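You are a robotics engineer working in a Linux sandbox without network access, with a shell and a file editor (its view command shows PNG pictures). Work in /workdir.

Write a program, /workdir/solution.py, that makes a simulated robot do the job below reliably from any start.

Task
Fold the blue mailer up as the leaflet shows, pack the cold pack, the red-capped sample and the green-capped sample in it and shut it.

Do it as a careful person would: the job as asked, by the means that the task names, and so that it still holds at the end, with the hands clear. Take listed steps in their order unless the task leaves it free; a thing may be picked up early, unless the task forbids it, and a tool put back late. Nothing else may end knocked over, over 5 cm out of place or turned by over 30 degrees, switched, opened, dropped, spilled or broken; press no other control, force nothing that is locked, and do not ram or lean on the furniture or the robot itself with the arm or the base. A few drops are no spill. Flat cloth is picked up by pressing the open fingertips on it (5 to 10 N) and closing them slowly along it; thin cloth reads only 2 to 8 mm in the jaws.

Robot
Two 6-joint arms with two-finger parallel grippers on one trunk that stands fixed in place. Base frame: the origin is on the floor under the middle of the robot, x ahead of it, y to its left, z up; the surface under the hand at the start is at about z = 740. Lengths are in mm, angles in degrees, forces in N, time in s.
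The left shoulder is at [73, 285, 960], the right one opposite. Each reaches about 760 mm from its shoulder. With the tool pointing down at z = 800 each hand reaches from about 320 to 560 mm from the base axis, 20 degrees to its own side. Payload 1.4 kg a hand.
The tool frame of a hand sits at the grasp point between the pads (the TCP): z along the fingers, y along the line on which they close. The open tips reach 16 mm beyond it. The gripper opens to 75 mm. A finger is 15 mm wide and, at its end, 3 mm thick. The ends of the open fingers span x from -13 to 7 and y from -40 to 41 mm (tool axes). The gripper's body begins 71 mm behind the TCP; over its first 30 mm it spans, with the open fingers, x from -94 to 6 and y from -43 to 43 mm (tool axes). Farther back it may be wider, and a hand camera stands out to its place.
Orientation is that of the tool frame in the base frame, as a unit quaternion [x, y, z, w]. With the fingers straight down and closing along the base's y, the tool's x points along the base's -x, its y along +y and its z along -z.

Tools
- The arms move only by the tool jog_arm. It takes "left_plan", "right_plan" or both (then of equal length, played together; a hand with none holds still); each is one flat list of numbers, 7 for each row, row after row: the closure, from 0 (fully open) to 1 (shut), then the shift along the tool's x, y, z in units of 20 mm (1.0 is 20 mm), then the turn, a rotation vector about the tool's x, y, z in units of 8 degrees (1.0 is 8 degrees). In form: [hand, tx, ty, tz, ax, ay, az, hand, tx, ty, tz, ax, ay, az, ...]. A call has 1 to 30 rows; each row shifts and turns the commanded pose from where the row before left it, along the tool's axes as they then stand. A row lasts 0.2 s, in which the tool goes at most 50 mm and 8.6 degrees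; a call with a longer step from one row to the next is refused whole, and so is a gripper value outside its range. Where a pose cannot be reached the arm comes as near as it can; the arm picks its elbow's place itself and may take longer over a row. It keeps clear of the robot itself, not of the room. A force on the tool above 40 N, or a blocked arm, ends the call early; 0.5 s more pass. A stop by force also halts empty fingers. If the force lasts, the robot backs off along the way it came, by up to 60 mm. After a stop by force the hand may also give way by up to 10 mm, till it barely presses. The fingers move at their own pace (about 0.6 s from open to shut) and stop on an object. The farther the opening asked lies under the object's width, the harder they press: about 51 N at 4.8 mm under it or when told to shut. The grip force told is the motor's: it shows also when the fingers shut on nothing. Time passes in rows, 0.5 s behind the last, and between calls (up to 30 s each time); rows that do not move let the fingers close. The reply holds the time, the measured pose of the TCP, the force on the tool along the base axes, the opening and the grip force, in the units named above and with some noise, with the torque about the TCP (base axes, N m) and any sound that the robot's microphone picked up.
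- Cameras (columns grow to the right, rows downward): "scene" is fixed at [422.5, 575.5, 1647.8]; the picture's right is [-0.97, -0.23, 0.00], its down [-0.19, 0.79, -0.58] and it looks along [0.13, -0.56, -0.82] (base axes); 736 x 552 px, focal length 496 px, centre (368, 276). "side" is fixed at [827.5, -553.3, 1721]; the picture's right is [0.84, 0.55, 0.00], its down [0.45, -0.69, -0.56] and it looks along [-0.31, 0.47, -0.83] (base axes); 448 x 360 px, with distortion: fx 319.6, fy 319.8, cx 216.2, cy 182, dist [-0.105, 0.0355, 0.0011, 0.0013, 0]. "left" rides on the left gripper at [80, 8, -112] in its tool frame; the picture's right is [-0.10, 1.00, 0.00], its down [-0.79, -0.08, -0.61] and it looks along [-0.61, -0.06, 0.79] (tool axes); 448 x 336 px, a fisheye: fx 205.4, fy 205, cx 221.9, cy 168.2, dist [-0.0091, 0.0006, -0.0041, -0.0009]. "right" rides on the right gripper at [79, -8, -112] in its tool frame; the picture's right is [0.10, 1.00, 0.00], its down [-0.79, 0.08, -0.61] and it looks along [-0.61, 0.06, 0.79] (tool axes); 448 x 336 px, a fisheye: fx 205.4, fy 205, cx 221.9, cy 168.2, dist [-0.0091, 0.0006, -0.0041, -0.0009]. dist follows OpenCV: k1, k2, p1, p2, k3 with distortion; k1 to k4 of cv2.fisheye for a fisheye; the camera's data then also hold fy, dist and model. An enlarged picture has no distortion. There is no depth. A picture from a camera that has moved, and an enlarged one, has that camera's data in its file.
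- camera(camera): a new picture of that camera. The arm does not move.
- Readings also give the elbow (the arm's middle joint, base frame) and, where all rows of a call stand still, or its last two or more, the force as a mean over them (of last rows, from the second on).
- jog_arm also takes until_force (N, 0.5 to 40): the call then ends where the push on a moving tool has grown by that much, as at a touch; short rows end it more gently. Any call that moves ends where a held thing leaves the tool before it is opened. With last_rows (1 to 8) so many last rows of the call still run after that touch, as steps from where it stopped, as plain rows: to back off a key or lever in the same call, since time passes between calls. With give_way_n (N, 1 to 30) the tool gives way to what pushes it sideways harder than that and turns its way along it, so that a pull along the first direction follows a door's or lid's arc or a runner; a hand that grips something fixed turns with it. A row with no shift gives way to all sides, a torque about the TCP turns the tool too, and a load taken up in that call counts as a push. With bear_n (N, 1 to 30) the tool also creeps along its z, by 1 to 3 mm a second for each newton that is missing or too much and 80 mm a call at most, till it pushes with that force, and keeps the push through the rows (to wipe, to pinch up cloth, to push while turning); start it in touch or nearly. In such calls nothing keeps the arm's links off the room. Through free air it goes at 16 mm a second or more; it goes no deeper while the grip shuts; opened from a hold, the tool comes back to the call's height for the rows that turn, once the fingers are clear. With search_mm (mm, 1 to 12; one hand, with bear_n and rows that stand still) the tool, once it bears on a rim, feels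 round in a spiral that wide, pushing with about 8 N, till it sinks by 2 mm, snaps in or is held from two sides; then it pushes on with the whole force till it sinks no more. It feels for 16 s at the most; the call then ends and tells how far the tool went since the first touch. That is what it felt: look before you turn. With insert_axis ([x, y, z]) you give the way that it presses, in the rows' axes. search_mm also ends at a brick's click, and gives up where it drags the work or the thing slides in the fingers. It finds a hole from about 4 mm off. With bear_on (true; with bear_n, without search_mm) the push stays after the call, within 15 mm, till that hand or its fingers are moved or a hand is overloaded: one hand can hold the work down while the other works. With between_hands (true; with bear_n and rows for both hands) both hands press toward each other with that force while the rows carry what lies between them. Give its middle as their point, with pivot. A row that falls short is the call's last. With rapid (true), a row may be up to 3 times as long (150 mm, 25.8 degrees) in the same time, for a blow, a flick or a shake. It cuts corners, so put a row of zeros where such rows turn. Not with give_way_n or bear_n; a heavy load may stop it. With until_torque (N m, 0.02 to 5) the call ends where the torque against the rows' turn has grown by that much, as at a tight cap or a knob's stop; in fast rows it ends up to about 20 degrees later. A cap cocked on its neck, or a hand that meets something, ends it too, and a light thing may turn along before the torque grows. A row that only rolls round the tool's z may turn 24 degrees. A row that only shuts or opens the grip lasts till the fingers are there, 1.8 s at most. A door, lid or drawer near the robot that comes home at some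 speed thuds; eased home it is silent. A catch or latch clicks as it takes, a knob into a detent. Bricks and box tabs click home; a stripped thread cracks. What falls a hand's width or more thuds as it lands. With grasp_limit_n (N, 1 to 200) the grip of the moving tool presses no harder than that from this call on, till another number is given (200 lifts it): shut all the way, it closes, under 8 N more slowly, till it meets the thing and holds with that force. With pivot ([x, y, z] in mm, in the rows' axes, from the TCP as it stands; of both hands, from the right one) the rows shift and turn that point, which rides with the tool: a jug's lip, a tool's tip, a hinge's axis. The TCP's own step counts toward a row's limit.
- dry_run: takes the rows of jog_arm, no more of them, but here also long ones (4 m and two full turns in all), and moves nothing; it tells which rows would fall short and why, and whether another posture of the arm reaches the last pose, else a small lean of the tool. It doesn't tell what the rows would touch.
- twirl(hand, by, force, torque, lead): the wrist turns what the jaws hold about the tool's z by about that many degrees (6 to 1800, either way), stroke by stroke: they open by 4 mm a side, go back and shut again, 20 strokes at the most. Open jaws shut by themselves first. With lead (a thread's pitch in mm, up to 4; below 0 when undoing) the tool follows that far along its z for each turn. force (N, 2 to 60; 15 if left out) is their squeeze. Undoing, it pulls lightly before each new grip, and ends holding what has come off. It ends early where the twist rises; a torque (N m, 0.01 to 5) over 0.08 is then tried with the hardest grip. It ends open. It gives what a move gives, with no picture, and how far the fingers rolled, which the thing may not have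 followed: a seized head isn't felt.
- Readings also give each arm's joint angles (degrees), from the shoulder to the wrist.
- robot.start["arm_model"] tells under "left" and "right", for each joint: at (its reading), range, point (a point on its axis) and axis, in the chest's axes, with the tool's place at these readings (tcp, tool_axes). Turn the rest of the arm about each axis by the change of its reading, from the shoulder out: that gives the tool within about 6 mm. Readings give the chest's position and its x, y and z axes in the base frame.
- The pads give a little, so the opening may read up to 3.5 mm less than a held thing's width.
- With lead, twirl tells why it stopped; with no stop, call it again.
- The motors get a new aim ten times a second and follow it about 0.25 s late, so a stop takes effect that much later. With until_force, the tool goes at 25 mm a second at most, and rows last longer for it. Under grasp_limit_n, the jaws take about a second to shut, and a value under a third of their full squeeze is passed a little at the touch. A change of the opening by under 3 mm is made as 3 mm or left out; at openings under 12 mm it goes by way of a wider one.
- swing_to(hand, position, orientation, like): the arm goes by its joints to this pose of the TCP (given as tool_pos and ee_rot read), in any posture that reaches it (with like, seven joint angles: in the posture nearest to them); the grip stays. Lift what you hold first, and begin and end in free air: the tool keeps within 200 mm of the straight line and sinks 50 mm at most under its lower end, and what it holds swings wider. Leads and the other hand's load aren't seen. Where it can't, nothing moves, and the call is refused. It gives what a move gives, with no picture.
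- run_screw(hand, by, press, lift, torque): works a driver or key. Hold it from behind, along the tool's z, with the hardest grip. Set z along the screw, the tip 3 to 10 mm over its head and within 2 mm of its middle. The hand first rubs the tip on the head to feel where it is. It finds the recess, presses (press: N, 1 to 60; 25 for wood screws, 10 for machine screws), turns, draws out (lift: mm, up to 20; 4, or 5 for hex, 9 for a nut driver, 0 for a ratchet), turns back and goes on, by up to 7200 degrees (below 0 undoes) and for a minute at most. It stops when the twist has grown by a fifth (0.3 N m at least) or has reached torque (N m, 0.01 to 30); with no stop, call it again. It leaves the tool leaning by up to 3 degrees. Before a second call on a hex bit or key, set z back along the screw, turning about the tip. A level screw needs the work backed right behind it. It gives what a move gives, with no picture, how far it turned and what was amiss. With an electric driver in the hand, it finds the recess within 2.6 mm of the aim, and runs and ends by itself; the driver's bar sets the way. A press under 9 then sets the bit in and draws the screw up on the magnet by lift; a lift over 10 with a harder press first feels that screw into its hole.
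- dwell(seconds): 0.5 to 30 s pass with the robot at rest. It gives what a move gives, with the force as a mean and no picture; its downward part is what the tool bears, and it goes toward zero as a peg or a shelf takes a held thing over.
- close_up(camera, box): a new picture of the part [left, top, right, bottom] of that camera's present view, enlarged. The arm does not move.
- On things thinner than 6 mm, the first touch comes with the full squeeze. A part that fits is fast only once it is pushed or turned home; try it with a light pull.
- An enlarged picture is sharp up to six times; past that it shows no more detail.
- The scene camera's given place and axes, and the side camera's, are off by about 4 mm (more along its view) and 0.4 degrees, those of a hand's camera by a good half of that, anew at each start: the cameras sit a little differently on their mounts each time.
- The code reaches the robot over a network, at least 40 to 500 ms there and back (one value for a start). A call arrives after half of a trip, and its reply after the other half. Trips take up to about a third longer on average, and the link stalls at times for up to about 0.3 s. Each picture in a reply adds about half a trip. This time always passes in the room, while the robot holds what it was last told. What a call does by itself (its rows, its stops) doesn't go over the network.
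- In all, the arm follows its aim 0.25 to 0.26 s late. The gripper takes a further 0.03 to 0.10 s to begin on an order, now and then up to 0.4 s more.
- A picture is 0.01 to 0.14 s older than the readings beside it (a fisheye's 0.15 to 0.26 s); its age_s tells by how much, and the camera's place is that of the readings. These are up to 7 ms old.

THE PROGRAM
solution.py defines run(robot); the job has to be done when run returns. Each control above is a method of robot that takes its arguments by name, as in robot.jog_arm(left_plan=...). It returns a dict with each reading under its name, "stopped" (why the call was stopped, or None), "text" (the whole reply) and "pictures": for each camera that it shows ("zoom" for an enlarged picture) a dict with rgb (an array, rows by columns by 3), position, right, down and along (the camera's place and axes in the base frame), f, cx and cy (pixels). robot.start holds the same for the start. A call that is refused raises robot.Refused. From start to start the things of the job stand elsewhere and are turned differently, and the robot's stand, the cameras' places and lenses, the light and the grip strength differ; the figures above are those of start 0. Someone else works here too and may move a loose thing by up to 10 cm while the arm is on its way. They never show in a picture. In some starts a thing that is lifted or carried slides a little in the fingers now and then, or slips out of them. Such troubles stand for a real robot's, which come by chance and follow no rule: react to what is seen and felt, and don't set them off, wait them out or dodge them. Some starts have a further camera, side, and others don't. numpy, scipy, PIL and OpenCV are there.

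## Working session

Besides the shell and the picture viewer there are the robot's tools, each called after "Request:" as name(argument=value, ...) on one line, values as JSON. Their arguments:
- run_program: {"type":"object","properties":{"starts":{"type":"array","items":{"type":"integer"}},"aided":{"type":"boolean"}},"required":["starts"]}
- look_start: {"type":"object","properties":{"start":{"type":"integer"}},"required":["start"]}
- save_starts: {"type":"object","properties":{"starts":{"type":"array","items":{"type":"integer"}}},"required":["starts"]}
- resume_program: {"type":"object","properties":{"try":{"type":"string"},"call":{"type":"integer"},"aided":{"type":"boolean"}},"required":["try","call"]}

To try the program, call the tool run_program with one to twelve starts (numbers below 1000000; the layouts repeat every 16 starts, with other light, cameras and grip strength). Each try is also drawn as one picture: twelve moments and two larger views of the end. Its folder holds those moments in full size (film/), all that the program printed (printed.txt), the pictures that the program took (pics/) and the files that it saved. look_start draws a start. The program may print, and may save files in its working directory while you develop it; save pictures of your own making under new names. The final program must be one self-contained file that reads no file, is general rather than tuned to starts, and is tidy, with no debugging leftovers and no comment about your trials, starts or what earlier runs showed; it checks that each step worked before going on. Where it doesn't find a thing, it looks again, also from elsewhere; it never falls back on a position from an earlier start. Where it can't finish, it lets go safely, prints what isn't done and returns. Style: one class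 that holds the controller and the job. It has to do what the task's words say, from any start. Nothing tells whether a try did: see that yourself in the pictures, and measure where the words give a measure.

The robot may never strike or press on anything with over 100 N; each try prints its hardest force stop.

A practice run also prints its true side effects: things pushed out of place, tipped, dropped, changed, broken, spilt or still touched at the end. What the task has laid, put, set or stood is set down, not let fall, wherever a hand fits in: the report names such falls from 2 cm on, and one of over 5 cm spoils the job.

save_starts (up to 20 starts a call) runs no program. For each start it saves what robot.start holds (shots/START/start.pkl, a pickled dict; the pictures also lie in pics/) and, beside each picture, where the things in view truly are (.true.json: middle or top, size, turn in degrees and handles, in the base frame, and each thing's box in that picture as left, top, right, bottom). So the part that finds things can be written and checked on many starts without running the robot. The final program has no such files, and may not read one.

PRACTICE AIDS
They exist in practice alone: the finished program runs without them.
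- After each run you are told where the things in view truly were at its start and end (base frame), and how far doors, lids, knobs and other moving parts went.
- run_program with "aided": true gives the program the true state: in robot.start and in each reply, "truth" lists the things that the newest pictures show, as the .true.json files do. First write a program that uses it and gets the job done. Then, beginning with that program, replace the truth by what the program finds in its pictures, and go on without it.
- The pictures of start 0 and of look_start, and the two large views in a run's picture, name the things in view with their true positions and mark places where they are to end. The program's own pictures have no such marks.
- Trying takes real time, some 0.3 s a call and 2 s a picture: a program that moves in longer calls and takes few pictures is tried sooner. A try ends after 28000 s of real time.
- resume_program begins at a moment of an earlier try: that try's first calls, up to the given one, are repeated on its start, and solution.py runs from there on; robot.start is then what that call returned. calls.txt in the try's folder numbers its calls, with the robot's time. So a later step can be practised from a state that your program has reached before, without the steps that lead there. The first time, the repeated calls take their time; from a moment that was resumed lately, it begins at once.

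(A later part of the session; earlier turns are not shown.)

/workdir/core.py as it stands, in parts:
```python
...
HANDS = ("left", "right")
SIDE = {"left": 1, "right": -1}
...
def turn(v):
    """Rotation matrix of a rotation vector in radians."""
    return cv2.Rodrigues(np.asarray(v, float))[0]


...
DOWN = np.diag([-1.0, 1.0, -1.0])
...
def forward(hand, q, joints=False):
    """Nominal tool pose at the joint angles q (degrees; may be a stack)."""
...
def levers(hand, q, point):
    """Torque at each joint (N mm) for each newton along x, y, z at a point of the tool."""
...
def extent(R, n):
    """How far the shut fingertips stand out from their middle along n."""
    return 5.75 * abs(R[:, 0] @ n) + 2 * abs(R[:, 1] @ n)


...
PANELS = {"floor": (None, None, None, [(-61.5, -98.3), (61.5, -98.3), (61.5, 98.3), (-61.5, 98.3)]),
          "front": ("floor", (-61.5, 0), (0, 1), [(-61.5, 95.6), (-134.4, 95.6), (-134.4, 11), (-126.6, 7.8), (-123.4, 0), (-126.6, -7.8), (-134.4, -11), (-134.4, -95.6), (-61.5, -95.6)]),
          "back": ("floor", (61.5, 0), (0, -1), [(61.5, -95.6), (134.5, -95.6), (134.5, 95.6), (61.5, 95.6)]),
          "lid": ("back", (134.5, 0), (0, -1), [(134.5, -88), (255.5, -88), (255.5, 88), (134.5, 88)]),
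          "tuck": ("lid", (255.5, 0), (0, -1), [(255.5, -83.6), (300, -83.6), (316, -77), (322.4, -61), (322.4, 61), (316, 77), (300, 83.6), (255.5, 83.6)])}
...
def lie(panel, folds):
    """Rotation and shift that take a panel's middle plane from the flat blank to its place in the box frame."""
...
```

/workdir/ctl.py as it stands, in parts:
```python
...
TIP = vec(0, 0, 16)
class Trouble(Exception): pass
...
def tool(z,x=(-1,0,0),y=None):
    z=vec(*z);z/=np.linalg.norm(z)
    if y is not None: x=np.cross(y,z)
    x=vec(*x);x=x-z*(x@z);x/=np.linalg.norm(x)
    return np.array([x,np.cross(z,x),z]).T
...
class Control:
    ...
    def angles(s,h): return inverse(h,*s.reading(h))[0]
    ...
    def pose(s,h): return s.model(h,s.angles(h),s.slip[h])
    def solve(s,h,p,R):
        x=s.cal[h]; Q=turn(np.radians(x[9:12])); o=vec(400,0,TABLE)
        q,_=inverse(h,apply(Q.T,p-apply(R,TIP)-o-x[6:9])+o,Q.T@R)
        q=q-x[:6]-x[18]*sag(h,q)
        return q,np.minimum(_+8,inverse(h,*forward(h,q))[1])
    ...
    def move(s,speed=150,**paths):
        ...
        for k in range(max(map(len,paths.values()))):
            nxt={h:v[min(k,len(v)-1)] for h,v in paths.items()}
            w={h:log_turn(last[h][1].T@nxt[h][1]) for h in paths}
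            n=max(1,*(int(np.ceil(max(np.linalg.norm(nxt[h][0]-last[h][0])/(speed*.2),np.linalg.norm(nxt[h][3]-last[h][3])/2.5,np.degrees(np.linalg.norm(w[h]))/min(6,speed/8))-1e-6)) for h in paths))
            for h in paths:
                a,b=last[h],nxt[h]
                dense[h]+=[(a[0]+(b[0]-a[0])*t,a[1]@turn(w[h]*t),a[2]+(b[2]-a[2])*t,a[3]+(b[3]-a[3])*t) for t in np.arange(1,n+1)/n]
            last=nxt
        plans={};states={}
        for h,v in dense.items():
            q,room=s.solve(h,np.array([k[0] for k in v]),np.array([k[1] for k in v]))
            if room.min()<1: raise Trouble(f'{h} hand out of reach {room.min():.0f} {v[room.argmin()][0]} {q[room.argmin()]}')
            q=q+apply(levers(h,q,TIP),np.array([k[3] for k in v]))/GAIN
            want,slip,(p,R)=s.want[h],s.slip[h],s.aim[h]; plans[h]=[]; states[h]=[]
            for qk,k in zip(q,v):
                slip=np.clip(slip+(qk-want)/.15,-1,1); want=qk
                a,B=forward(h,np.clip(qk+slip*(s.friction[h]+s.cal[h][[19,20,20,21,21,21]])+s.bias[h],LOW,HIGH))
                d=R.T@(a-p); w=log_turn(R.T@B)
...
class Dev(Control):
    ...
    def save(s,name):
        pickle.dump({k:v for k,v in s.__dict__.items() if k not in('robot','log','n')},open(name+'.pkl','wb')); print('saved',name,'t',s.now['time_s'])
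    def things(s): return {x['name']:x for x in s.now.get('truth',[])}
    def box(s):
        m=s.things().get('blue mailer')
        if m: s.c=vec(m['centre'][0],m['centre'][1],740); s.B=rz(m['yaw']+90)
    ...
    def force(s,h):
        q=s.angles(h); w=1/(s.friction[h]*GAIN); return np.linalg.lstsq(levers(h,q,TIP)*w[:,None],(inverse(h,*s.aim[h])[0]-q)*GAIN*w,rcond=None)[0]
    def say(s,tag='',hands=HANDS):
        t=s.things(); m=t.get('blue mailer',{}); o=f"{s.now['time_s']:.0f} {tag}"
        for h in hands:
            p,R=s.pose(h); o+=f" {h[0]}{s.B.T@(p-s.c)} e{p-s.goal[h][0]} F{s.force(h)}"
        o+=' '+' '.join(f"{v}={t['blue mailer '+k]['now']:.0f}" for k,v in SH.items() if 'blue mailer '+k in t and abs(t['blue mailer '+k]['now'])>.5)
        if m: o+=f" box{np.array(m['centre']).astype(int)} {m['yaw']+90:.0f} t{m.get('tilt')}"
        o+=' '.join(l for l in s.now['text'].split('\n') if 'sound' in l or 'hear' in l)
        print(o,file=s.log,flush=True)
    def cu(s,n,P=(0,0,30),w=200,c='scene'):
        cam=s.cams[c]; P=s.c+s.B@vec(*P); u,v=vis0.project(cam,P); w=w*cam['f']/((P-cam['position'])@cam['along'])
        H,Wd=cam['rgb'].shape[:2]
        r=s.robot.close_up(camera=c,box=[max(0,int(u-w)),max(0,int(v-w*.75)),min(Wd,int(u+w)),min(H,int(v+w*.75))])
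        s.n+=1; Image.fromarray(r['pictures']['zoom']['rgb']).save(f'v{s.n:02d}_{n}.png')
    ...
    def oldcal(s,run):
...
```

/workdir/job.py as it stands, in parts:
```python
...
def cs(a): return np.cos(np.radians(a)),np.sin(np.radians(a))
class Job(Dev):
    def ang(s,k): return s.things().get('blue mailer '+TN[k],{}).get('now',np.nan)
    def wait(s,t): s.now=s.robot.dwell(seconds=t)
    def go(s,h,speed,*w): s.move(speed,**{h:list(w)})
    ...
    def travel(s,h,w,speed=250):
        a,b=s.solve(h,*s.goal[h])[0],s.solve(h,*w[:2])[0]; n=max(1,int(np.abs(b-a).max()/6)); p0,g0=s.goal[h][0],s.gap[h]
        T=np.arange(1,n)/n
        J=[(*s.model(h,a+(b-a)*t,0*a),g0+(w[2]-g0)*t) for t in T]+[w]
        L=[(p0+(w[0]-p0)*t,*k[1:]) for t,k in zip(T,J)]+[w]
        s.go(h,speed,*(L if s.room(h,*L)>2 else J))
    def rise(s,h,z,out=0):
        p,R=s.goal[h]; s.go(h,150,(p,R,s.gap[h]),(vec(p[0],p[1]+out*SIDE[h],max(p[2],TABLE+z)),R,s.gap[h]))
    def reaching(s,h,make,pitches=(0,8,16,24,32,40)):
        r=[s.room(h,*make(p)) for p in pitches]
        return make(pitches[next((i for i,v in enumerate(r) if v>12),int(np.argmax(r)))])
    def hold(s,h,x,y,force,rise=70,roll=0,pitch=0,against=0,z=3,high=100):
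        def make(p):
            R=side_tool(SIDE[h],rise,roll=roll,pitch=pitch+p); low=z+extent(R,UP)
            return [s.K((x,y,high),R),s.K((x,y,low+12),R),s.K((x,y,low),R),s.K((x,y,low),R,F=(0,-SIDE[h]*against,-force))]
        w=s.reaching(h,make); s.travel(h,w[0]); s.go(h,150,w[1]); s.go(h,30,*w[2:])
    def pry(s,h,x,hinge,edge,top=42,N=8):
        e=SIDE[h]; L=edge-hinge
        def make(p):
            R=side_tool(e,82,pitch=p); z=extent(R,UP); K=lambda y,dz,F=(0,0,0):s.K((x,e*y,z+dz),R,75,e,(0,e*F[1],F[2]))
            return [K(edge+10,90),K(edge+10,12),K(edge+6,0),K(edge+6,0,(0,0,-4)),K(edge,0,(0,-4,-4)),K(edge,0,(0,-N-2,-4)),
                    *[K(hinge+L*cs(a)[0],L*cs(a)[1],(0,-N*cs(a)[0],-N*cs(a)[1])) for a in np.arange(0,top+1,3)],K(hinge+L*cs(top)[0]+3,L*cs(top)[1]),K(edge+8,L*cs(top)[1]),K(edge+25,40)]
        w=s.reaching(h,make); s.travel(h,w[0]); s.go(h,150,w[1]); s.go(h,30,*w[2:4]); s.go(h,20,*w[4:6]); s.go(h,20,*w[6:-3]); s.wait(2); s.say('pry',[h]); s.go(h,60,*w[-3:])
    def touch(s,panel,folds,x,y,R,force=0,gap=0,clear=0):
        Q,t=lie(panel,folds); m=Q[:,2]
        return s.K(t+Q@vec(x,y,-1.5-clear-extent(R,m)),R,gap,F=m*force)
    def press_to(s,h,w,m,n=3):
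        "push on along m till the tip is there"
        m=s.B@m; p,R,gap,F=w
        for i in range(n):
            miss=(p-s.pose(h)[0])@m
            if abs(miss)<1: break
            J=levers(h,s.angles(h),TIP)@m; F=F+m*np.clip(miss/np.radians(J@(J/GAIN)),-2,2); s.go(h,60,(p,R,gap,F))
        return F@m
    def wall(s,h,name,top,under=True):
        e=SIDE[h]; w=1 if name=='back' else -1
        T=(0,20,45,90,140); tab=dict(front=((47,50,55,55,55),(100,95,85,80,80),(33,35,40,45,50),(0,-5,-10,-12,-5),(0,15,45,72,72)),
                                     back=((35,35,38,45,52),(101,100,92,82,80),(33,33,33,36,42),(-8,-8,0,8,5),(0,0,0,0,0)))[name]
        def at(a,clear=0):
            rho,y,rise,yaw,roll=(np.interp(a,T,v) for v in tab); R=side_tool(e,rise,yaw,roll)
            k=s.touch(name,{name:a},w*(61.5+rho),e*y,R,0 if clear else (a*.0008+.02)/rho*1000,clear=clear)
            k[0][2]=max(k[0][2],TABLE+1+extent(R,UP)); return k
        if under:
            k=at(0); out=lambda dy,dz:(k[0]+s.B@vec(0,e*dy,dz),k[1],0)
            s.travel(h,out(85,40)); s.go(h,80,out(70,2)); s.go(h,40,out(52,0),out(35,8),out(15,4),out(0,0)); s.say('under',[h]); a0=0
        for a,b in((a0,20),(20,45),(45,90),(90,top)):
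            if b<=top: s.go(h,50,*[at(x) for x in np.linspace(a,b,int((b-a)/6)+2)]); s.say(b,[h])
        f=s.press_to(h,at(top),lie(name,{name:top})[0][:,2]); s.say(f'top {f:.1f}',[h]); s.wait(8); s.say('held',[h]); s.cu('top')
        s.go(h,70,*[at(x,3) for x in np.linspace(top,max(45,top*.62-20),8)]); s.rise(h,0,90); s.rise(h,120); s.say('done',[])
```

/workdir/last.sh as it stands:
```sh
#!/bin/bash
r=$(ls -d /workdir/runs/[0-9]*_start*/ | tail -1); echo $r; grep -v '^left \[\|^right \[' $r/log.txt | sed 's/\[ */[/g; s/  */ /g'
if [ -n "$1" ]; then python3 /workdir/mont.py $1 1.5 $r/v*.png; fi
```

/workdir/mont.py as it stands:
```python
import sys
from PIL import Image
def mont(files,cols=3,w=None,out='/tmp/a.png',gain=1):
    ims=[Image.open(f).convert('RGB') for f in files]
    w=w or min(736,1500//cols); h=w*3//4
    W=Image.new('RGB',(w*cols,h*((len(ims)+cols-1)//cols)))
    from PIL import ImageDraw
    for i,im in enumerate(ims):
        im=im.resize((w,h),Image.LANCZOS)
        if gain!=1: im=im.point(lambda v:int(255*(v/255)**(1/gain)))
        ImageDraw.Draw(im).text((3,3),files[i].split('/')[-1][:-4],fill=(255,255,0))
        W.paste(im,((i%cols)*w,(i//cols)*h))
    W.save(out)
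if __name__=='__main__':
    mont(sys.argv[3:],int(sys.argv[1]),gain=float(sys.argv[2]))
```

Request:
run_program(starts=[6], aided=true)

```text
start 6: the program ran to its end; ended at 7 s after 48 calls; force stops 0; side effects: none; picture: runs/023_start6/film.png
truly, at the start (base frame, mm): blue mailer middle [399.0, 61.0, 741.0], turned -90.0 degrees; cold pack middle [406.0, 515.0, 748.0], turned 102.0 degrees; blue mailer inside top [403.0, 61.0, 743.0], turned -90.0 degrees; red-capped sample middle [334.0, -288.0, 748.0], turned -31.0 degrees; green-capped sample middle [502.0, -273.0, 748.0], turned -165.0 degrees; blue mailer left front ear middle [302.0, 184.0, 741.0], turned to -0.0 degrees (shut 90.0, open 0.0); blue mailer right front ear middle [302.0, -62.0, 741.0], turned to -0.0 degrees (shut 90.0, open 0.0); blue mailer front wall middle [301.0, 61.0, 741.0], turned to 0.0 degrees (shut 90.0, open 0.0); blue mailer left outer wall middle [399.0, 196.0, 741.0], turned to 0.0 degrees (shut 90.0, open 0.0); blue mailer left wall top middle [399.0, 236.0, 741.0], turned to 0.0 degrees (shut 90.0, open 0.0); blue mailer right outer wall middle [399.0, -74.0, 741.0], turned to 0.0 degrees (shut 90.0, open 0.0); blue mailer right wall top middle [399.0, -114.0, 741.0], turned to 0.0 degrees (shut 90.0, open 0.0); blue mailer left inner wall middle [399.0, 275.0, 741.0], turned to 0.0 degrees (shut 90.0, open 0.0); blue mailer right inner wall middle [399.0, -153.0, 741.0], turned to 0.0 degrees (shut 90.0, open 0.0); blue mailer left back ear middle [496.0, 184.0, 741.0], turned to 0.0 degrees (shut 90.0, open 0.0); blue mailer back wall middle [497.0, 61.0, 741.0], turned to -0.0 degrees (shut 90.0, open 0.0)
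truly, at the end (base frame, mm): blue mailer middle [399.0, 61.0, 741.0], turned -90.0 degrees; cold pack middle [406.0, 515.0, 748.0], turned 102.0 degrees; blue mailer inside top [403.0, 61.0, 743.0], turned -90.0 degrees; red-capped sample middle [334.0, -288.0, 748.0], turned -31.0 degrees; green-capped sample middle [502.0, -273.0, 748.0], turned -165.0 degrees; blue mailer left front ear middle [302.0, 184.0, 741.0], turned to -0.0 degrees (shut 90.0, open 0.0); blue mailer right front ear middle [302.0, -62.0, 741.0], turned to -0.0 degrees (shut 90.0, open 0.0); blue mailer front wall middle [301.0, 61.0, 741.0], turned to 0.0 degrees (shut 90.0, open 0.0); blue mailer left outer wall middle [399.0, 196.0, 741.0], turned to 0.0 degrees (shut 90.0, open 0.0); blue mailer left wall top middle [399.0, 236.0, 741.0], turned to 0.0 degrees (shut 90.0, open 0.0); blue mailer right outer wall middle [399.0, -74.0, 741.0], turned to 0.0 degrees (shut 90.0, open 0.0); blue mailer right wall top middle [399.0, -114.0, 741.0], turned to 0.0 degrees (shut 90.0, open 0.0); blue mailer left inner wall middle [399.0, 275.0, 741.0], turned to 0.0 degrees (shut 90.0, open 0.0); blue mailer right inner wall middle [399.0, -153.0, 741.0], turned to 0.0 degrees (shut 90.0, open 0.0); blue mailer left back ear middle [496.0, 184.0, 741.0], turned to 0.0 degrees (shut 90.0, open 0.0); blue mailer back wall middle [497.0, 61.0, 741.0], turned to -0.0 degrees (shut 90.0, open 0.0)
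truly, parts that move: blue mailer left front ear turns from 90 (shut) to 0 (open) degrees: -0 at the start, -0 to -0 on the way, -0 at the end; blue mailer right front ear turns from 90 (shut) to 0 (open) degrees: -0 at the start, -0 to -0 on the way, -0 at the end; blue mailer front wall turns from 90 (shut) to 0 (open) degrees: 0 at the start, 0 to 0 on the way, 0 at the end; blue mailer left outer wall turns from 90 (shut) to 0 (open) degrees: 0 at the start, 0 to 0 on the way, 0 at the end; blue mailer left wall top turns from 90 (shut) to 0 (open) degrees: 0 at the start, 0 to 0 on the way, 0 at the end; blue mailer right outer wall turns from 90 (shut) to 0 (open) degrees: 0 at the start, 0 to 0 on the way, 0 at the end; blue mailer right wall top turns from 90 (shut) to 0 (open) degrees: 0 at the start, 0 to 0 on the way, 0 at the end; blue mailer left inner wall turns from 90 (shut) to 0 (open) degrees: 0 at the start, 0 to 0 on the way, 0 at the end
```

```bash
cd /workdir; ./last.sh | cut -c1-520 | head -8
```

```text
/workdir/runs/023_start6/
{'stopped': None, 'text': 'left hand would fall short: row 1, 2 (row 1: joint 6 at its end (1 is at the shoulder); short by 31.0 mm and 14.0 degrees; no clear posture reaches the last pose from here)', 'left hand would fall short': 'row 1, 2 (row 1: joint 6 at its end (1 is at the shoulder); short by 31.0 mm and 14.0 degrees; no clear posture reaches the last pose from here)', 'truth': [{'name': 'blue mailer', 'centre': [399.0, 61.0, 741.0], 'size': [196.0, 123.0, 3.0], 'yaw': -90.0, 'tilt': 0, 'foot_top_z': [740.0
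90 90 30 ['-28 left hand would fall short: row 1, 2 (row 1: joint 6 at its end (1 is at the shoulder); short by 31.0 mm and 14.0 degrees; no clear posture reaches th', '-23 left hand would fall short: row 1, 2 (row 1: joint 6 at its end (1 is at the shoulder); short by 27.0 mm and 12.0 degrees; no clear posture reaches th', '-19 left hand would fall short: row 1, 2 (row 1: joint 6 at its end (1 is at the shoulder); short by 22.0 mm and 9.0 degrees; no clear posture reaches the']
90 90 80 ['-21 left hand would fall short: row 1, 2 (row 1: joint 6 at its end (1 is at the shoulder); short by 17.0 mm and 9.0 degrees; no clear posture reaches the', '-16 left hand would fall short: row 1, 2 (row 1: joint 6 at its end (1 is at the shoulder); short by 13.0 mm and 6.0 degrees; no clear posture reaches the', '-11 left hand would fall short: row 1, 2 (row 1: joint 6 at its end (1 is at the shoulder); short by 8.0 mm and 4.0 degrees; no clear posture reaches the ']
90 90 130 ['-11 left hand would fall short: row 1, 2 (row 1: joint 6 at its end (1 is at the shoulder); short by 4.0 mm and 2.0 degrees; no clear posture reaches the ', '-6 left hand would fall short: row 2 (row 2: joint 6 at its end (1 is at the shoulder); short by 85.0 mm and 0.0 degrees; no clear posture reaches the la', '-3 left hand would fall short: row 2 (row 2: joint 6 at its end (1 is at the shoulder); short by 34.0 mm and 0.0 degrees; no clear posture reaches the la']
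90 90 180 ['2 every row is in reach', '5 every row is in reach', '8 every row is in reach']
90 75 30 ['-24 left hand would fall short: row 1, 2 (row 1: joint 6 at its end (1 is at the shoulder); short by 23.0 mm and 10.0 degrees; no clear posture reaches th', '-19 left hand would fall short: row 1, 2 (row 1: joint 6 at its end (1 is at the shoulder); short by 19.0 mm and 9.0 degrees; no clear posture reaches the', '-14 left hand would fall short: row 1, 2 (row 1: joint 6 at its end (1 is at the shoulder); short by 14.0 mm and 6.0 degrees; no clear posture reaches the']
90 75 80 ['-15 left hand would fall short: row 1, 2 (row 1: joint 6 at its end (1 is at the shoulder); short by 9.0 mm and 5.0 degrees; no clear posture reaches the ', '-10 left hand would fall short: row 1, 2 (row 1: joint 6 at its end (1 is at the shoulder); short by 4.0 mm and 2.0 degrees; no clear posture reaches the ', '-6 left hand would fall short: row 2 (row 2: joint 6 at its end (1 is at the shoulder); short by 96.0 mm and 0.0 degrees; no clear posture reaches the la']
```

```bash
cd /workdir; tail -n 16 runs/023_start6/log.txt | python3 -c "
import sys,re
for l in sys.stdin:
    l=re.sub(r'left hand would fall short: ','',l); l=re.sub(r'\(1 is at the shoulder\)|; short by.*?\x27|every row is in','',l); print(l[:260].strip())" | tail -8
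```

```text
-90 90 30 ['60 row 1, 2 (row 1: the arm would meet the other arm, '59 row 1, 2 (row 1: the arm would meet the other arm, '58 row 1, 2 (row 1: the arm would meet the other arm]
-90 90 80 ['47 row 1, 2 (row 1: the arm would meet the other arm, '52 row 1, 2 (row 1: the arm would meet the other arm, '56  reach']
-90 90 130 ['37  reach', '41  reach', '46  reach']
-90 90 180 ['27  reach', '32  reach', '37  reach']
-90 75 30 ['44 row 1, 2 (row 1: the arm would meet the other arm, '48 row 1, 2 (row 1: the arm would meet the other arm, '53  reach']
-90 75 80 ['33  reach', '38  reach', '43  reach']
-90 75 130 ['24  reach', '29  reach', '35  reach']
-90 75 180 ['17  reach', '22  reach', '29  reach']
```

```bash
cd /workdir; python3 - <<'E'
s=open('job.py').read()
i=s.index('    def pry(')
s=s[:i]+'''    def touch(s,panel,folds,x,y,R,force=0,gap=0,clear=0):
        Q,t=lie(panel,folds); m=Q[:,2]
        return s.K(t+Q@vec(x,y,-1.5-clear-extent(R,m)),R,gap,F=m*force)
    def press_to(s,h,w,m,n=3):
        "push on along m till the tip is there"
        m=s.B@m; p,R,gap,F=w
        for i in range(n):
            miss=(p-s.pose(h)[0])@m
            if abs(miss)<1: break
            J=levers(h,s.angles(h),TIP)@m; F=F+m*np.clip(miss/np.radians(J@(J/GAIN)),-2,2); s.go(h,60,(p,R,gap,F))
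        return F@m
    def flip(s,h,o,d,L,top,moment,gap=55,lean=0,N=8,hold=6):
        "o: point on the crease, d: the way the flap lies"
        o,d=vec(*o,0),vec(*d,0); cam=vec(-1,0,0) if d[1] else vec(0,SIDE[h],0)
        def make(p):
            R=turn(np.cross(UP,cam)*np.radians(p+lean))@tool(-UP*cs(8)[0]-d*cs(8)[1],cam); f=np.sign(R[:,1]@d); low=5.75*abs(R[2,0])+.3
            K=lambda u,z,fu=0,fz=0:s.K(o+d*u+UP*(z+low),R,gap,f,d*fu+UP*fz)
            def at(a,free=False):
                c,n=cs(a); rho=L-np.interp(a,(55,80),(0,14)); off=np.interp(a,(40,80),(0,1.5)); push=0 if free else np.interp(a,(35,65),(N,0))
                t=0 if free else moment*np.interp(a,(0,90,170),(.3,1,1.4))/rho
                return K(rho*c+off*n,rho*n-off*c+off,-push*c-t*n,-push*n+t*c)
            back=min(top*.5-10,70)
            return [K(L+10,90),K(L+10,12),K(L+6,0),K(L+6,0,0,-4),K(L,0,-4,-4),K(L,0,-N-2,-4),*[at(a) for a in np.linspace(0,top,int(top/3))],
                    *[at(a,True) for a in np.linspace(top,max(back,55),8)],K(L*cs(back)[0]+6,L+30)]
        w=s.reaching(h,make); s.travel(h,w[0]); s.go(h,150,w[1]); s.go(h,30,*w[2:4]); s.go(h,20,*w[4:21]); s.say('45',[h]); s.go(h,40,*w[21:-9]); s.say('top',[h])
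        f=s.press_to(h,w[-10],-d*cs(top)[1]+UP*cs(top)[0]); s.wait(hold); s.say(f'held {f:.1f}',[h]); s.cu('top'); s.go(h,70,*w[-9:]); s.say('done',[])
'''
open('job.py','w').write(s)
E
cat > solution.py <<'E'
import sys; sys.path.insert(0,'/workdir')
from job import *
def run(robot):
    d=Job(robot); d.oldcal('005_start6'); K=d.K
    try:
        d.travel('left',K((-60,260,150),DOWN,75))
        d.hold('right',35,-30,22,rise=68); d.say('hold',['right']); d.save('s0')
        d.flip('left',(-61.5,50),(-1,0),73,142,100,gap=70,lean=8); d.cu('end'); d.save('s1')
    except Trouble as e: print(e)
    print(d.now['text'][:1500],file=d.log,flush=True)
E
```

```text
(no output)
```

Request:
run_program(starts=[6], aided=true)

```text
start 6: the program ran to its end; ended at 41 s after 16 calls; force stops 0; side effects: lab box is still touched; picture: runs/024_start6/film.png
truly, at the start (base frame, mm): blue mailer middle [399.0, 61.0, 741.0], turned -90.0 degrees; cold pack middle [406.0, 515.0, 748.0], turned 102.0 degrees; blue mailer inside top [403.0, 61.0, 743.0], turned -90.0 degrees; red-capped sample middle [334.0, -288.0, 748.0], turned -31.0 degrees; green-capped sample middle [502.0, -273.0, 748.0], turned -165.0 degrees; blue mailer left front ear middle [302.0, 184.0, 741.0], turned to -0.0 degrees (shut 90.0, open 0.0); blue mailer right front ear middle [302.0, -62.0, 741.0], turned to -0.0 degrees (shut 90.0, open 0.0); blue mailer front wall middle [301.0, 61.0, 741.0], turned to 0.0 degrees (shut 90.0, open 0.0); blue mailer left outer wall middle [399.0, 196.0, 741.0], turned to 0.0 degrees (shut 90.0, open 0.0); blue mailer left wall top middle [399.0, 236.0, 741.0], turned to 0.0 degrees (shut 90.0, open 0.0); blue mailer right outer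 wall middle [399.0, -74.0, 741.0], turned to 0.0 degrees (shut 90.0, open 0.0); blue mailer right wall top middle [399.0, -114.0, 741.0], turned to 0.0 degrees (shut 90.0, open 0.0); blue mailer left inner wall middle [399.0, 275.0, 741.0], turned to 0.0 degrees (shut 90.0, open 0.0); blue mailer right inner wall middle [399.0, -153.0, 741.0], turned to 0.0 degrees (shut 90.0, open 0.0); blue mailer left back ear middle [496.0, 184.0, 741.0], turned to 0.0 degrees (shut 90.0, open 0.0); blue mailer back wall middle [497.0, 61.0, 741.0], turned to -0.0 degrees (shut 90.0, open 0.0)
truly, at the end (base frame, mm): blue mailer middle [404.0, 62.0, 741.0], turned -93.0 degrees; cold pack middle [406.0, 515.0, 748.0], turned 102.0 degrees; blue mailer inside top [408.0, 62.0, 743.0], turned -93.0 degrees; red-capped sample middle [334.0, -288.0, 748.0], turned -31.0 degrees; green-capped sample middle [502.0, -273.0, 748.0], turned -165.0 degrees; blue mailer back wall middle [503.0, 57.0, 742.0], turned to 0.1 degrees (shut 90.0, open 0.0); blue mailer right outer wall middle [399.0, -73.0, 742.0], turned to 0.2 degrees (shut 90.0, open 0.0); blue mailer right back ear middle [496.0, -65.0, 742.0], turned to 0.0 degrees (shut 90.0, open 0.0); blue mailer front wall middle [307.0, 66.0, 742.0], turned to -0.0 degrees (shut 90.0, open 0.0); blue mailer right wall top middle [397.0, -113.0, 742.0], turned to -0.1 degrees (shut 90.0, open 0.0); blue mailer left front ear middle [313.0, 188.0, 742.0], turned to 0.0 degrees (shut 90.0, open 0.0); blue mailer right front ear middle [303.0, -57.0, 742.0], turned to 0.0 degrees (shut 90.0, open 0.0); blue mailer lid middle [599.0, 53.0, 742.0], turned to -0.1 degrees (shut 90.0, open 0.0); blue mailer left outer wall middle [410.0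, 197.0, 742.0], turned to 0.3 degrees (shut 90.0, open 0.0); blue mailer left back ear middle [506.0, 180.0, 742.0], turned to 0.0 degrees (shut 90.0, open 0.0); blue mailer right inner wall middle [395.0, -152.0, 742.0], turned to -0.0 degrees (shut 90.0, open 0.0)
truly, parts that move: blue mailer left front ear turns from 90 (shut) to 0 (open) degrees: -0 at the start, -0 to -0 on the way, 0 at the end; blue mailer right front ear turns from 90 (shut) to 0 (open) degrees: -0 at the start, -0 to -0 on the way, 0 at the end; blue mailer front wall turns from 90 (shut) to 0 (open) degrees: 0 at the start, 0 to 0 on the way, -0 at the end; blue mailer left outer wall turns from 90 (shut) to 0 (open) degrees: 0 at the start, 0 to 0.3 on the way, 0.3 at the end; blue mailer left wall top turns from 90 (shut) to 0 (open) degrees: 0 at the start, -0.1 to 0 on the way, -0.1 at the end; blue mailer right outer wall turns from 90 (shut) to 0 (open) degrees: 0 at the start, 0 to 0.3 on the way, 0.2 at the end; blue mailer right wall top turns from 90 (shut) to 0 (open) degrees: 0 at the start, -0.1 to 0 on the way, -0.1 at the end; blue mailer left inner wall turns from 90 (shut) to 0 (open) degrees: 0 at the start, 0 to 0 on the way, 0 at the end
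saved s0 t 8.3
saved s1 t 40.3
```

```bash
cd /workdir; ./last.sh 2 | cut -c1-300
```

```text
/workdir/runs/024_start6/
8 hold r[33.5 -34.8 -2.5] e[-1.5 -4.8 -6.2] F[-0.5 -0.6 -21.7] box[399 61 741] 0 t0
20 45 l[-52.6 43.8 62.2] e[27.5 -6.9 6.2] F[-0.1 -0.1 -0.7] box[404 62 741] -3 t0
28 top l[23.9 50.9 41.4] e[5.2 0.2 -3.6] F[0.6 -0.3 -1.7] box[404 62 741] -3 t0
36 held -0.4 l[17.3 51.6 44.6] e[-1.5 0.9 -0.3] F[-0.7 -0.5 2.2] box[404 62 741] -3 t0
40 done box[404 62 741] -3 t0
time_s: 40.3
left_tool_pos: [325.1, 105.9, 868.9]
left_ee_rot: [0.699, 0.707, -0.009, 0.11]
left_force: [1.0, 0.8, -1.9]
left_ft_torque: [-0.08, -0.02, -0.07]
left_finger_gap: 68.8
left_finger_force: 0.0
left_joint angles: [41.0, 12.2, 0.0, 116.8, 38.6, 88.1, -48.1]
left_elbow: [116.9, 250.0, 1217.9]
right_tool_pos: [436.2, 12.9, 757.4]
right_ee_rot: [0.017, 0.981, 0.194, -0.026]
right_force: [-0.5, 0.2, 23.3]
right_ft_torque: [0.12, -0.14, -0.06]
right_finger_gap: 0.0
right_finger_force: 41.7
right_joint angles: [30.2, 61.7, 0.0, 66.4, 42.5, 69.4, 34.0]
right_elbow: [278.0, -173.0, 1085.0]
left joints allow a turn about the tool's z of: [70.0, -170.0]
chest position: [-0.3, -0.1, 960.0]
chest axes: [[1.0, 0.0, 0.0003], [0.0, 1.0, 0.0], [-0.0003, 0.0, 1.0]]
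```

```bash
cd /workdir; python3 - <<'E'
s=open('job.py').read()
s=s.replace("against=0,z=3","against=(0,0),z=3").replace("F=(0,-SIDE[h]*against,-force)","F=(*against,-force)")
s=s.replace("s.go(h,20,*w[4:21]); s.say('45',[h]);","s.go(h,20,*w[4:6]); s.say('in'); s.go(h,20,*w[6:21]); s.say('45',[h])\n        if s.ang(s.part)<10: s.rise(h,70); return\n       ")
open('job.py','w').write(s)
E
cat > solution.py <<'E'
import sys; sys.path.insert(0,'/workdir')
from job import *
def run(robot):
    d=Job(robot); d.oldcal('005_start6'); K=d.K; d.part='front'
    try:
        d.travel('left',K((-60,260,150),DOWN,75))
        d.hold('right',45,10,22,rise=68,against=(-3,0)); d.say('hold',['right']); d.save('s0')
        for N,lean in ((8,0),(11,0),(6,0),(8,0)):
            d.box(); d.flip('left',(-61.5,35),(-1,0),73,80,100,gap=70,lean=lean,N=N,hold=.5)
            if d.ang('front')>10: break
    except Trouble as e: print(e)
E
```

```text
(no output)
```

Request:
run_program(starts=[6], aided=true)

```text
start 6: the program ran to its end; ended at 54 s after 23 calls; force stops 1, the hardest at 40 N; side effects: lab box is still touched; picture: runs/025_start6/film.png
truly, at the start (base frame, mm): blue mailer middle [399.0, 61.0, 741.0], turned -90.0 degrees; cold pack middle [406.0, 515.0, 748.0], turned 102.0 degrees; blue mailer inside top [403.0, 61.0, 743.0], turned -90.0 degrees; red-capped sample middle [334.0, -288.0, 748.0], turned -31.0 degrees; green-capped sample middle [502.0, -273.0, 748.0], turned -165.0 degrees; blue mailer left front ear middle [302.0, 184.0, 741.0], turned to -0.0 degrees (shut 90.0, open 0.0); blue mailer right front ear middle [302.0, -62.0, 741.0], turned to -0.0 degrees (shut 90.0, open 0.0); blue mailer front wall middle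 [301.0, 61.0, 741.0], turned to 0.0 degrees (shut 90.0, open 0.0); blue mailer left outer wall middle [399.0, 196.0, 741.0], turned to 0.0 degrees (shut 90.0, open 0.0); blue mailer left wall top middle [399.0, 236.0, 741.0], turned to 0.0 degrees (shut 90.0, open 0.0); blue mailer right outer wall middle [399.0, -74.0, 741.0], turned to 0.0 degrees (shut 90.0, open 0.0); blue mailer right wall top middle [399.0, -114.0, 741.0], turned to 0.0 degrees (shut 90.0, open 0.0); blue mailer left inner wall middle [399.0, 275.0, 741.0], turned to 0.0 degrees (shut 90.0, open 0.0); blue mailer right inner wall middle [399.0, -153.0, 741.0], turned to 0.0 degrees (shut 90.0, open 0.0); blue mailer left back ear middle [496.0, 184.0, 741.0], turned to 0.0 degrees (shut 90.0, open 0.0); blue mailer back wall middle [497.0, 61.0, 741.0], turned to -0.0 degrees (shut 90.0, open 0.0)
truly, at the end (base frame, mm): blue mailer middle [355.0, 62.0, 741.0], turned -89.0 degrees; cold pack middle [406.0, 515.0, 748.0], turned 102.0 degrees; blue mailer inside top [359.0, 62.0, 743.0], turned -89.0 degrees; red-capped sample middle [334.0, -288.0, 748.0], turned -31.0 degrees; green-capped sample middle [502.0, -273.0, 748.0], turned -165.0 degrees; blue mailer back wall middle [453.0, 63.0, 741.0], turned to 0.0 degrees (shut 90.0, open 0.0); blue mailer left front ear middle [257.0, 183.0, 742.0], turned to -0.0 degrees (shut 90.0, open 0.0); blue mailer front wall middle [257.0, 60.0, 742.0], turned to 0.4 degrees (shut 90.0, open 0.0); blue mailer right back ear middle [453.0, -60.0, 742.0], turned to 0.1 degrees (shut 90.0, open 0.0); blue mailer right outer wall middle [357.0, -73.0, 742.0], turned to 0.0 degrees (shut 90.0, open 0.0); blue mailer left outer wall middle [353.0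, 197.0, 742.0], turned to 0.0 degrees (shut 90.0, open 0.0); blue mailer left back ear middle [450.0, 186.0, 742.0], turned to 0.0 degrees (shut 90.0, open 0.0); blue mailer lid middle [549.0, 64.0, 741.0], turned to -0.0 degrees (shut 90.0, open 0.0); blue mailer left wall top middle [353.0, 237.0, 742.0], turned to 0.0 degrees (shut 90.0, open 0.0); blue mailer right wall top middle [357.0, -113.0, 742.0], turned to 0.0 degrees (shut 90.0, open 0.0); blue mailer right front ear middle [260.0, -62.0, 742.0], turned to 0.2 degrees (shut 90.0, open 0.0)
truly, parts that move: blue mailer left front ear turns from 90 (shut) to 0 (open) degrees: -0 at the start, -0 to -0 on the way, -0 at the end; blue mailer right front ear turns from 90 (shut) to 0 (open) degrees: -0 at the start, -0 to 0.2 on the way, 0.2 at the end; blue mailer front wall turns from 90 (shut) to 0 (open) degrees: 0 at the start, 0 to 0.6 on the way, 0.4 at the end; blue mailer left outer wall turns from 90 (shut) to 0 (open) degrees: 0 at the start, 0 to 0.1 on the way, 0 at the end; blue mailer left wall top turns from 90 (shut) to 0 (open) degrees: 0 at the start, 0 to 0 on the way, 0 at the end; blue mailer right outer wall turns from 90 (shut) to 0 (open) degrees: 0 at the start, 0 to 0 on the way, 0 at the end; blue mailer right wall top turns from 90 (shut) to 0 (open) degrees: 0 at the start, 0 to 0 on the way, 0 at the end; blue mailer left inner wall turns from 90 (shut) to 0 (open) degrees: 0 at the start, 0 to 0 on the way, -0 at the end
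saved s0 t 8.1
stopped: stopped in row 1 (right hand): the force on the tool passed its limit at 40 N (the readings are from after the stop) (hand on the other arm); the commanded pose is now the measured one
```

```bash
cd /workdir; ./last.sh | cut -c1-300
```

```text
/workdir/runs/025_start6/
8 hold r[40. 1.2 -4.4] e[-5. -8.8 -8.9] F[-3.8 0.2 -22.7] box[399 61 741] 0 t0
17 in l[-96.4 49. 4.1] e[3.4 14. -1.1] F[7.2 -2.8 11. ] r[40.1 1.4 -4.4] e[-4.9 -8.6 -8.9] F[-3.7 0.3 -22.8] box[399 61 741] 0 t0
24 45 l[-60.2 42.6 58.1] e[18.6 7.6 1.4] F[-2.1 -2.6 12.3] box[399 61 741] 0 t0
31 in l[-96.3 51.2 4.8] e[3.5 16.2 -0.4] F[9.9 -3.2 12.5] r[40.2 1.3 -4.4] e[-4.8 -8.7 -8.9] F[-3.7 0.3 -22.8] F=1 box[399 61 741] 0 t0
38 45 l[-68.6 44.6 51.9] e[10.1 9.6 -4.8] F[0.8 -2.6 12.8] box[399 61 741] 0 t0
44 in l[-98.2 45.1 4.4] e[1.7 10.1 -0.7] F[5.5 -2. 12. ] r[40.1 1.3 -4.4] e[-4.9 -8.7 -8.9] F[-3.7 0.4 -23. ] box[399 61 741] 0 t0
51 45 l[-103.4 62.4 35.9] e[-24.6 27.4 -20.7] F[3.8 -4.5 18.2] box[397 61 741] 0 t0
```

```bash
cd /workdir; cat > geo.py <<'E'
from core import *
from scipy.spatial import cKDTree
from functools import lru_cache
@lru_cache(None)
def hand_cloud(h,gap):
    P=[];N=[]
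    def add(n,*p): P.append(p); N.append(n)
    for f in (1,-1):
        for z in (16,11,5,-2,-9,-16,-23,-29,-35,-40,-45,-52,-62):
            xb=np.interp(-z,(-16,35,45,52),(-5.5,-52,-70,-95)); t=np.interp(-z,(-16,13,55),(2,6,23))
            for x in np.linspace(xb,6,max(2,int((6-xb)/8))):
                for y in (0,t): add('tip' if z>0 else 'fing',x,f*(gap/2+y),z,0)
    for x in np.linspace(-94,6,11):
        for y in np.linspace(-43,43,10):
            for z in (-62,-74,-86): add('body',x,y,z,0)
    for z in np.arange(-100,-170,-15): add('motor',-44,0,z,30)
    for x in np.arange(-20,75,8): add('stalk',x,8*SIDE[h],-114,6)
    add('cam',82,8*SIDE[h],-114,17)
    return np.array(P),np.array(N)
def cloud(h,p,R,gap,q):
    P,N=hand_cloud(h,round(gap/3)*3); W=np.c_[p+(P[:,:3]-(0,0,16))@R.T,P[:,3]]
    t,_,pl=forward(h,q,True); off=p-R[:,2]*16-t; A=[];M=[]
    for a,b,r,n in ((pl[0],pl[1],42,'upper'),(pl[1],pl[2],38,'fore'),(pl[2],pl[3],40,'wrist')):
        for u in np.linspace(0,1,10): A.append([*(a+(b-a)*u+off),r]); M.append(n)
    return np.r_[W,A],np.r_[N,M]
def between(a,b):
    (A,an),(B,bn)=a,b; D=np.linalg.norm(A[:,None,:3]-B[None,:,:3],axis=2)-A[:,None,3]-B[None,:,3]; i,j=np.unravel_index(D.argmin(),D.shape)
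    return D[i,j],f'{an[i]}/{bn[j]}'
def to_panel(L,panel,folds):
    Q,t=lie(panel,folds); u=(L[:,:3]-t)@Q; V=np.array(PANELS[panel][3],float); E=np.roll(V,-1,0)-V
    w=u[:,None,:2]-V; k=np.clip((w*E).sum(2)/(E*E).sum(1),0,1); d=np.linalg.norm(w-k[...,None]*E,axis=2).min(1)
    inside=(((V[:,1]>u[:,1:2])!=(V[:,1]+E[:,1]>u[:,1:2]))&(u[:,:1]<V[:,0]+(u[:,1:2]-V[:,1])/(E[:,1]+1e-9)*E[:,0])).sum(1)%2==1
    return np.hypot(np.where(inside,0,d),np.maximum(abs(u[:,2])-1.5,0))-L[:,3]
def near(a,c,B,folds,limit=6,tips=False):
    A,N=a; L=np.c_[(A[:,:3]-c)@B,A[:,3]]; keep=np.ones(len(N),bool) if tips else N!='tip'; L,N=L[keep],N[keep]; o={}
    z=L[:,2]-L[:,3]
    if z.min()<limit: o['table/'+N[z.argmin()]]=z.min()
    for k in PANELS:
        d=to_panel(L,k,folds)
        if d.min()<limit: o[(k if isinstance(k,str) else k[0]+'+-'[k[1]<0])+'/'+N[d.argmin()]]=d.min()
    return o
E
python3 - <<'E'
s=open('/workdir/ctl.py').read()
s=s.replace("        plans={};states={}\n","        s.audit(dense)\n        plans={};states={}\n")
s=s.replace("    def things(s)","""    folds={}
    def audit(s,dense):
        import geo
        worst=(99,''); n=len(next(iter(dense.values())))
        for i in sorted({*range(0,n,3),n-1}):
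            c=[geo.cloud(h,*k,s.solve(h,*k[:2])[0]) for h in HANDS for k in [dense[h][i][:3] if h in dense else (*s.goal[h],s.gap[h])]]
            worst=min(worst,geo.between(*c))
        if worst[0]<12: print(f'  hands {worst[0]:.0f} {worst[1]}',file=s.log,flush=True)
        if worst[0]<2: raise Trouble('hands would meet '+worst[1])
    def things(s)""")
open('/workdir/ctl.py','w').write(s)
E
cat > solution.py <<'E'
import sys; sys.path.insert(0,'/workdir')
from job import *
def run(robot):
    d=Job(robot); d.oldcal('005_start6'); K=d.K; d.part='inner',1
    try:
        d.travel('left',K((-60,300,150),DOWN,75))
        d.hold('right',0,40,16,rise=72,against=(0,5)); d.say('hold',['right']); d.save('s0')
        for N,lean in ((8,0),(6,0),(4,0)):
            d.box(); d.flip('left',(0,175),(0,1),75,60,60,gap=55,lean=lean,N=N,hold=.5)
            if d.ang(d.part)>5: break
        d.save('s1')
    except Trouble as e: print(e)
E
sed -i 's/if s.ang(s.part)<10:/if s.ang(s.part)<4:/' job.py
```

```text
(no output)
```

Request:
run_program(starts=[6], aided=true)

```text
start 6: the program ran to its end; ended at 45 s after 22 calls; force stops 0; side effects: lab box is still touched; picture: runs/026_start6/film.png
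truly, at the start (base frame, mm): blue mailer middle [399.0, 61.0, 741.0], turned -90.0 degrees; cold pack middle [406.0, 515.0, 748.0], turned 102.0 degrees; blue mailer inside top [403.0, 61.0, 743.0], turned -90.0 degrees; red-capped sample middle [334.0, -288.0, 748.0], turned -31.0 degrees; green-capped sample middle [502.0, -273.0, 748.0], turned -165.0 degrees; blue mailer left front ear middle [302.0, 184.0, 741.0], turned to -0.0 degrees (shut 90.0, open 0.0); blue mailer right front ear middle [302.0, -62.0, 741.0], turned to -0.0 degrees (shut 90.0, open 0.0); blue mailer front wall middle [301.0, 61.0, 741.0], turned to 0.0 degrees (shut 90.0, open 0.0); blue mailer left outer wall middle [399.0, 196.0, 741.0], turned to 0.0 degrees (shut 90.0, open 0.0); blue mailer left wall top middle [399.0, 236.0, 741.0], turned to 0.0 degrees (shut 90.0, open 0.0); blue mailer right outer wall middle [399.0, -74.0, 741.0], turned to 0.0 degrees (shut 90.0, open 0.0); blue mailer right wall top middle [399.0, -114.0, 741.0], turned to 0.0 degrees (shut 90.0, open 0.0); blue mailer left inner wall middle [399.0, 275.0, 741.0], turned to 0.0 degrees (shut 90.0, open 0.0); blue mailer right inner wall middle [399.0, -153.0, 741.0], turned to 0.0 degrees (shut 90.0, open 0.0); blue mailer left back ear middle [496.0, 184.0, 741.0], turned to 0.0 degrees (shut 90.0, open 0.0); blue mailer back wall middle [497.0, 61.0, 741.0], turned to -0.0 degrees (shut 90.0, open 0.0)
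truly, at the end (base frame, mm): blue mailer middle [399.0, 61.0, 741.0], turned -90.0 degrees; cold pack middle [406.0, 515.0, 748.0], turned 102.0 degrees; blue mailer inside top [403.0, 61.0, 743.0], turned -90.0 degrees; red-capped sample middle [334.0, -288.0, 748.0], turned -31.0 degrees; green-capped sample middle [502.0, -273.0, 748.0], turned -165.0 degrees; blue mailer front wall middle [301.0, 61.0, 741.0], turned to 0.0 degrees (shut 90.0, open 0.0); blue mailer left outer wall middle [399.0, 196.0, 742.0], turned to 0.0 degrees (shut 90.0, open 0.0); blue mailer back wall middle [497.0, 61.0, 741.0], turned to 0.0 degrees (shut 90.0, open 0.0); blue mailer left inner wall middle [399.0, 272.0, 757.0], turned to 6.3 degrees (shut 90.0, open 0.0); blue mailer left front ear middle [302.0, 184.0, 742.0], turned to 0.0 degrees (shut 90.0, open 0.0); blue mailer left wall top middle [399.0, 236.0, 743.0], turned to 16.5 degrees (shut 90.0, open 0.0); blue mailer left back ear middle [496.0, 184.0, 741.0], turned to 0.0 degrees (shut 90.0, open 0.0); blue mailer right outer wall middle [399.0, -74.0, 741.0], turned to 0.0 degrees (shut 90.0, open 0.0); blue mailer right front ear middle [302.0, -61.0, 742.0], turned to 0.0 degrees (shut 90.0, open 0.0); blue mailer right back ear middle [496.0, -61.0, 742.0], turned to 0.0 degrees (shut 90.0, open 0.0); blue mailer lid middle [594.0, 61.0, 742.0], turned to 0.0 degrees (shut 90.0, open 0.0)
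truly, parts that move: blue mailer left front ear turns from 90 (shut) to 0 (open) degrees: -0 at the start, -0 to -0 on the way, 0 at the end; blue mailer right front ear turns from 90 (shut) to 0 (open) degrees: -0 at the start, -0 to -0 on the way, 0 at the end; blue mailer front wall turns from 90 (shut) to 0 (open) degrees: 0 at the start, 0 to 0 on the way, 0 at the end; blue mailer left outer wall turns from 90 (shut) to 0 (open) degrees: 0 at the start, 0 to 8 on the way, 0 at the end; blue mailer left wall top turns from 90 (shut) to 0 (open) degrees: 0 at the start, 0 to 37.4 on the way, 16.5 at the end; blue mailer right outer wall turns from 90 (shut) to 0 (open) degrees: 0 at the start, 0 to 0 on the way, 0 at the end; blue mailer right wall top turns from 90 (shut) to 0 (open) degrees: 0 at the start, 0 to 0 on the way, 0 at the end; blue mailer left inner wall turns from 90 (shut) to 0 (open) degrees: 0 at the start, 0 to 19.5 on the way, 6.3 at the end
saved s0 t 8.3
saved s1 t 44.6
```

```bash
cd /workdir; ./last.sh | cut -c1-300
```

```text
/workdir/runs/026_start6/
8 hold r[-1.2 37.3 -0.6] e[-1.2 -2.7 -4.2] F[-0.3 5.6 -17.8] box[399 61 741] 0 t0
14 in l[-0.8 218.9 3.4] e[-0.8 -3.9 -0.7] F[-0.7 -10.4 -7.8] r[-1.4 37.3 -0.9] e[-1.4 -2.7 -4.5] F[-0.3 5.5 -17.6] box[399 61 741] 0 t0
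22 45 l[-3.1 187.1 51.5] e[-3.1 -14.5 -5. ] F[0.6 -0.5 3.8] lt=1 box[399 61 741] 0 t0
28 in l[-2.4 219.6 3.2] e[-2.4 -3.2 -0.9] F[-0.4 -8.3 -6.3] r[-1.2 37.4 -0.9] e[-1.2 -2.6 -4.5] F[-0.4 5.3 -17.3] lt=1 box[399 61 741] 0 t0
35 45 l[-3.1 206.6 51.8] e[-3.1 5. -4.6] F[0.3 -3.9 1.1] lo=5 lt=16 li=15 box[399 61 741] 0 t0
37 top l[-2.7 196.9 66.5] e[-2.7 12.3 -0.6] F[0.4 -3.4 -0.2] lo=8 lt=22 li=17 box[399 61 741] 0 t0
41 held 2.0 l[-2.1 183.8 69.7] e[-2.1 -0.7 2.7] F[0.5 -1.8 0.6] lo=3 lt=37 li=19 box[399 61 741] 0 t0
45 done lt=16 li=6 box[399 61 741] 0 t0
```

```bash
cd /workdir; cat > solution.py <<'E'
import sys; sys.path.insert(0,'/workdir')
from job import *
def run(robot):
    s=Job(robot,load='/workdir/runs/026_start6/s0.pkl'); h='left'; d=vec(0,1,0); o=vec(0,175,0); L=75
    H=lambda:(s.ang(('outer',1))*152+s.ang(('top',1))*79+s.ang(('inner',1))*72)*np.pi/180
    first=True
    for tilt,N,D,v in [(t,N,4,20) for t in (8,2,-3,14) for N in (3,5,8,12)]+[(8,N,D,v) for N in (5,8) for D,v in ((4,5),(4,50),(1.5,20),(9,20))]:
        R=tool(-UP*cs(tilt)[0]-d*cs(tilt)[1],(-1,0,0)); f=np.sign(R[:,1]@d); gap=20 if tilt>5 else 75
        if tilt<5: gap=0
        else: gap=55
        K=lambda u,z,fu=0,fz=0:s.K(o+d*(u+(2 if gap==0 else 0))+UP*(z+.3),R,gap,f,d*fu+UP*fz)
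        if first: s.travel(h,K(L+10,60)); first=False
        s.go(h,80,K(L+8,14)); s.go(h,30,K(L+6,0),K(L+6,0,0,-D)); s.go(h,20,K(L,0,-D,-D),K(L,0,-N-D/2,-D)); h0=H(); e0=s.pose(h)[0]-s.goal[h][0]; F0=s.force(h)
        s.go(h,v,K(L,0,-N,0),K(L,3,-N,0)); h1=H(); z1=s.pose(h)[0][2]-s.goal[h][0][2]+3
        s.go(h,v,K(L-.3,7,-N,0)); h2=H(); e=s.pose(h)[0]-s.goal[h][0]
        print(tilt,N,D,v,f'h {h0:.1f} {h1:.1f} {h2:.1f} z {e0[2]:.1f} {z1:.1f} {e[2]+7:.1f} y {e0[1]:.1f} {e[1]:.1f} F{F0[1:]}',file=s.log,flush=True)
        s.go(h,60,K(L+8,10))
        if H()>.3: s.go(h,80,K(L+8,20),K(L-12,20),K(L-12,3,0,-3),K(L-12,20)); 
E
```

```text
(no output)
```

```bash
cd /workdir; head -8 runs/026_start6/calls.txt | cut -c1-120
```

```text
1 2.1 s jog_arm
2 4.5 s jog_arm
3 5.8 s jog_arm
4 8.3 s jog_arm
5 9.8 s jog_arm
6 11.1 s jog_arm
7 12.8 s jog_arm
8 14.5 s jog_arm
```

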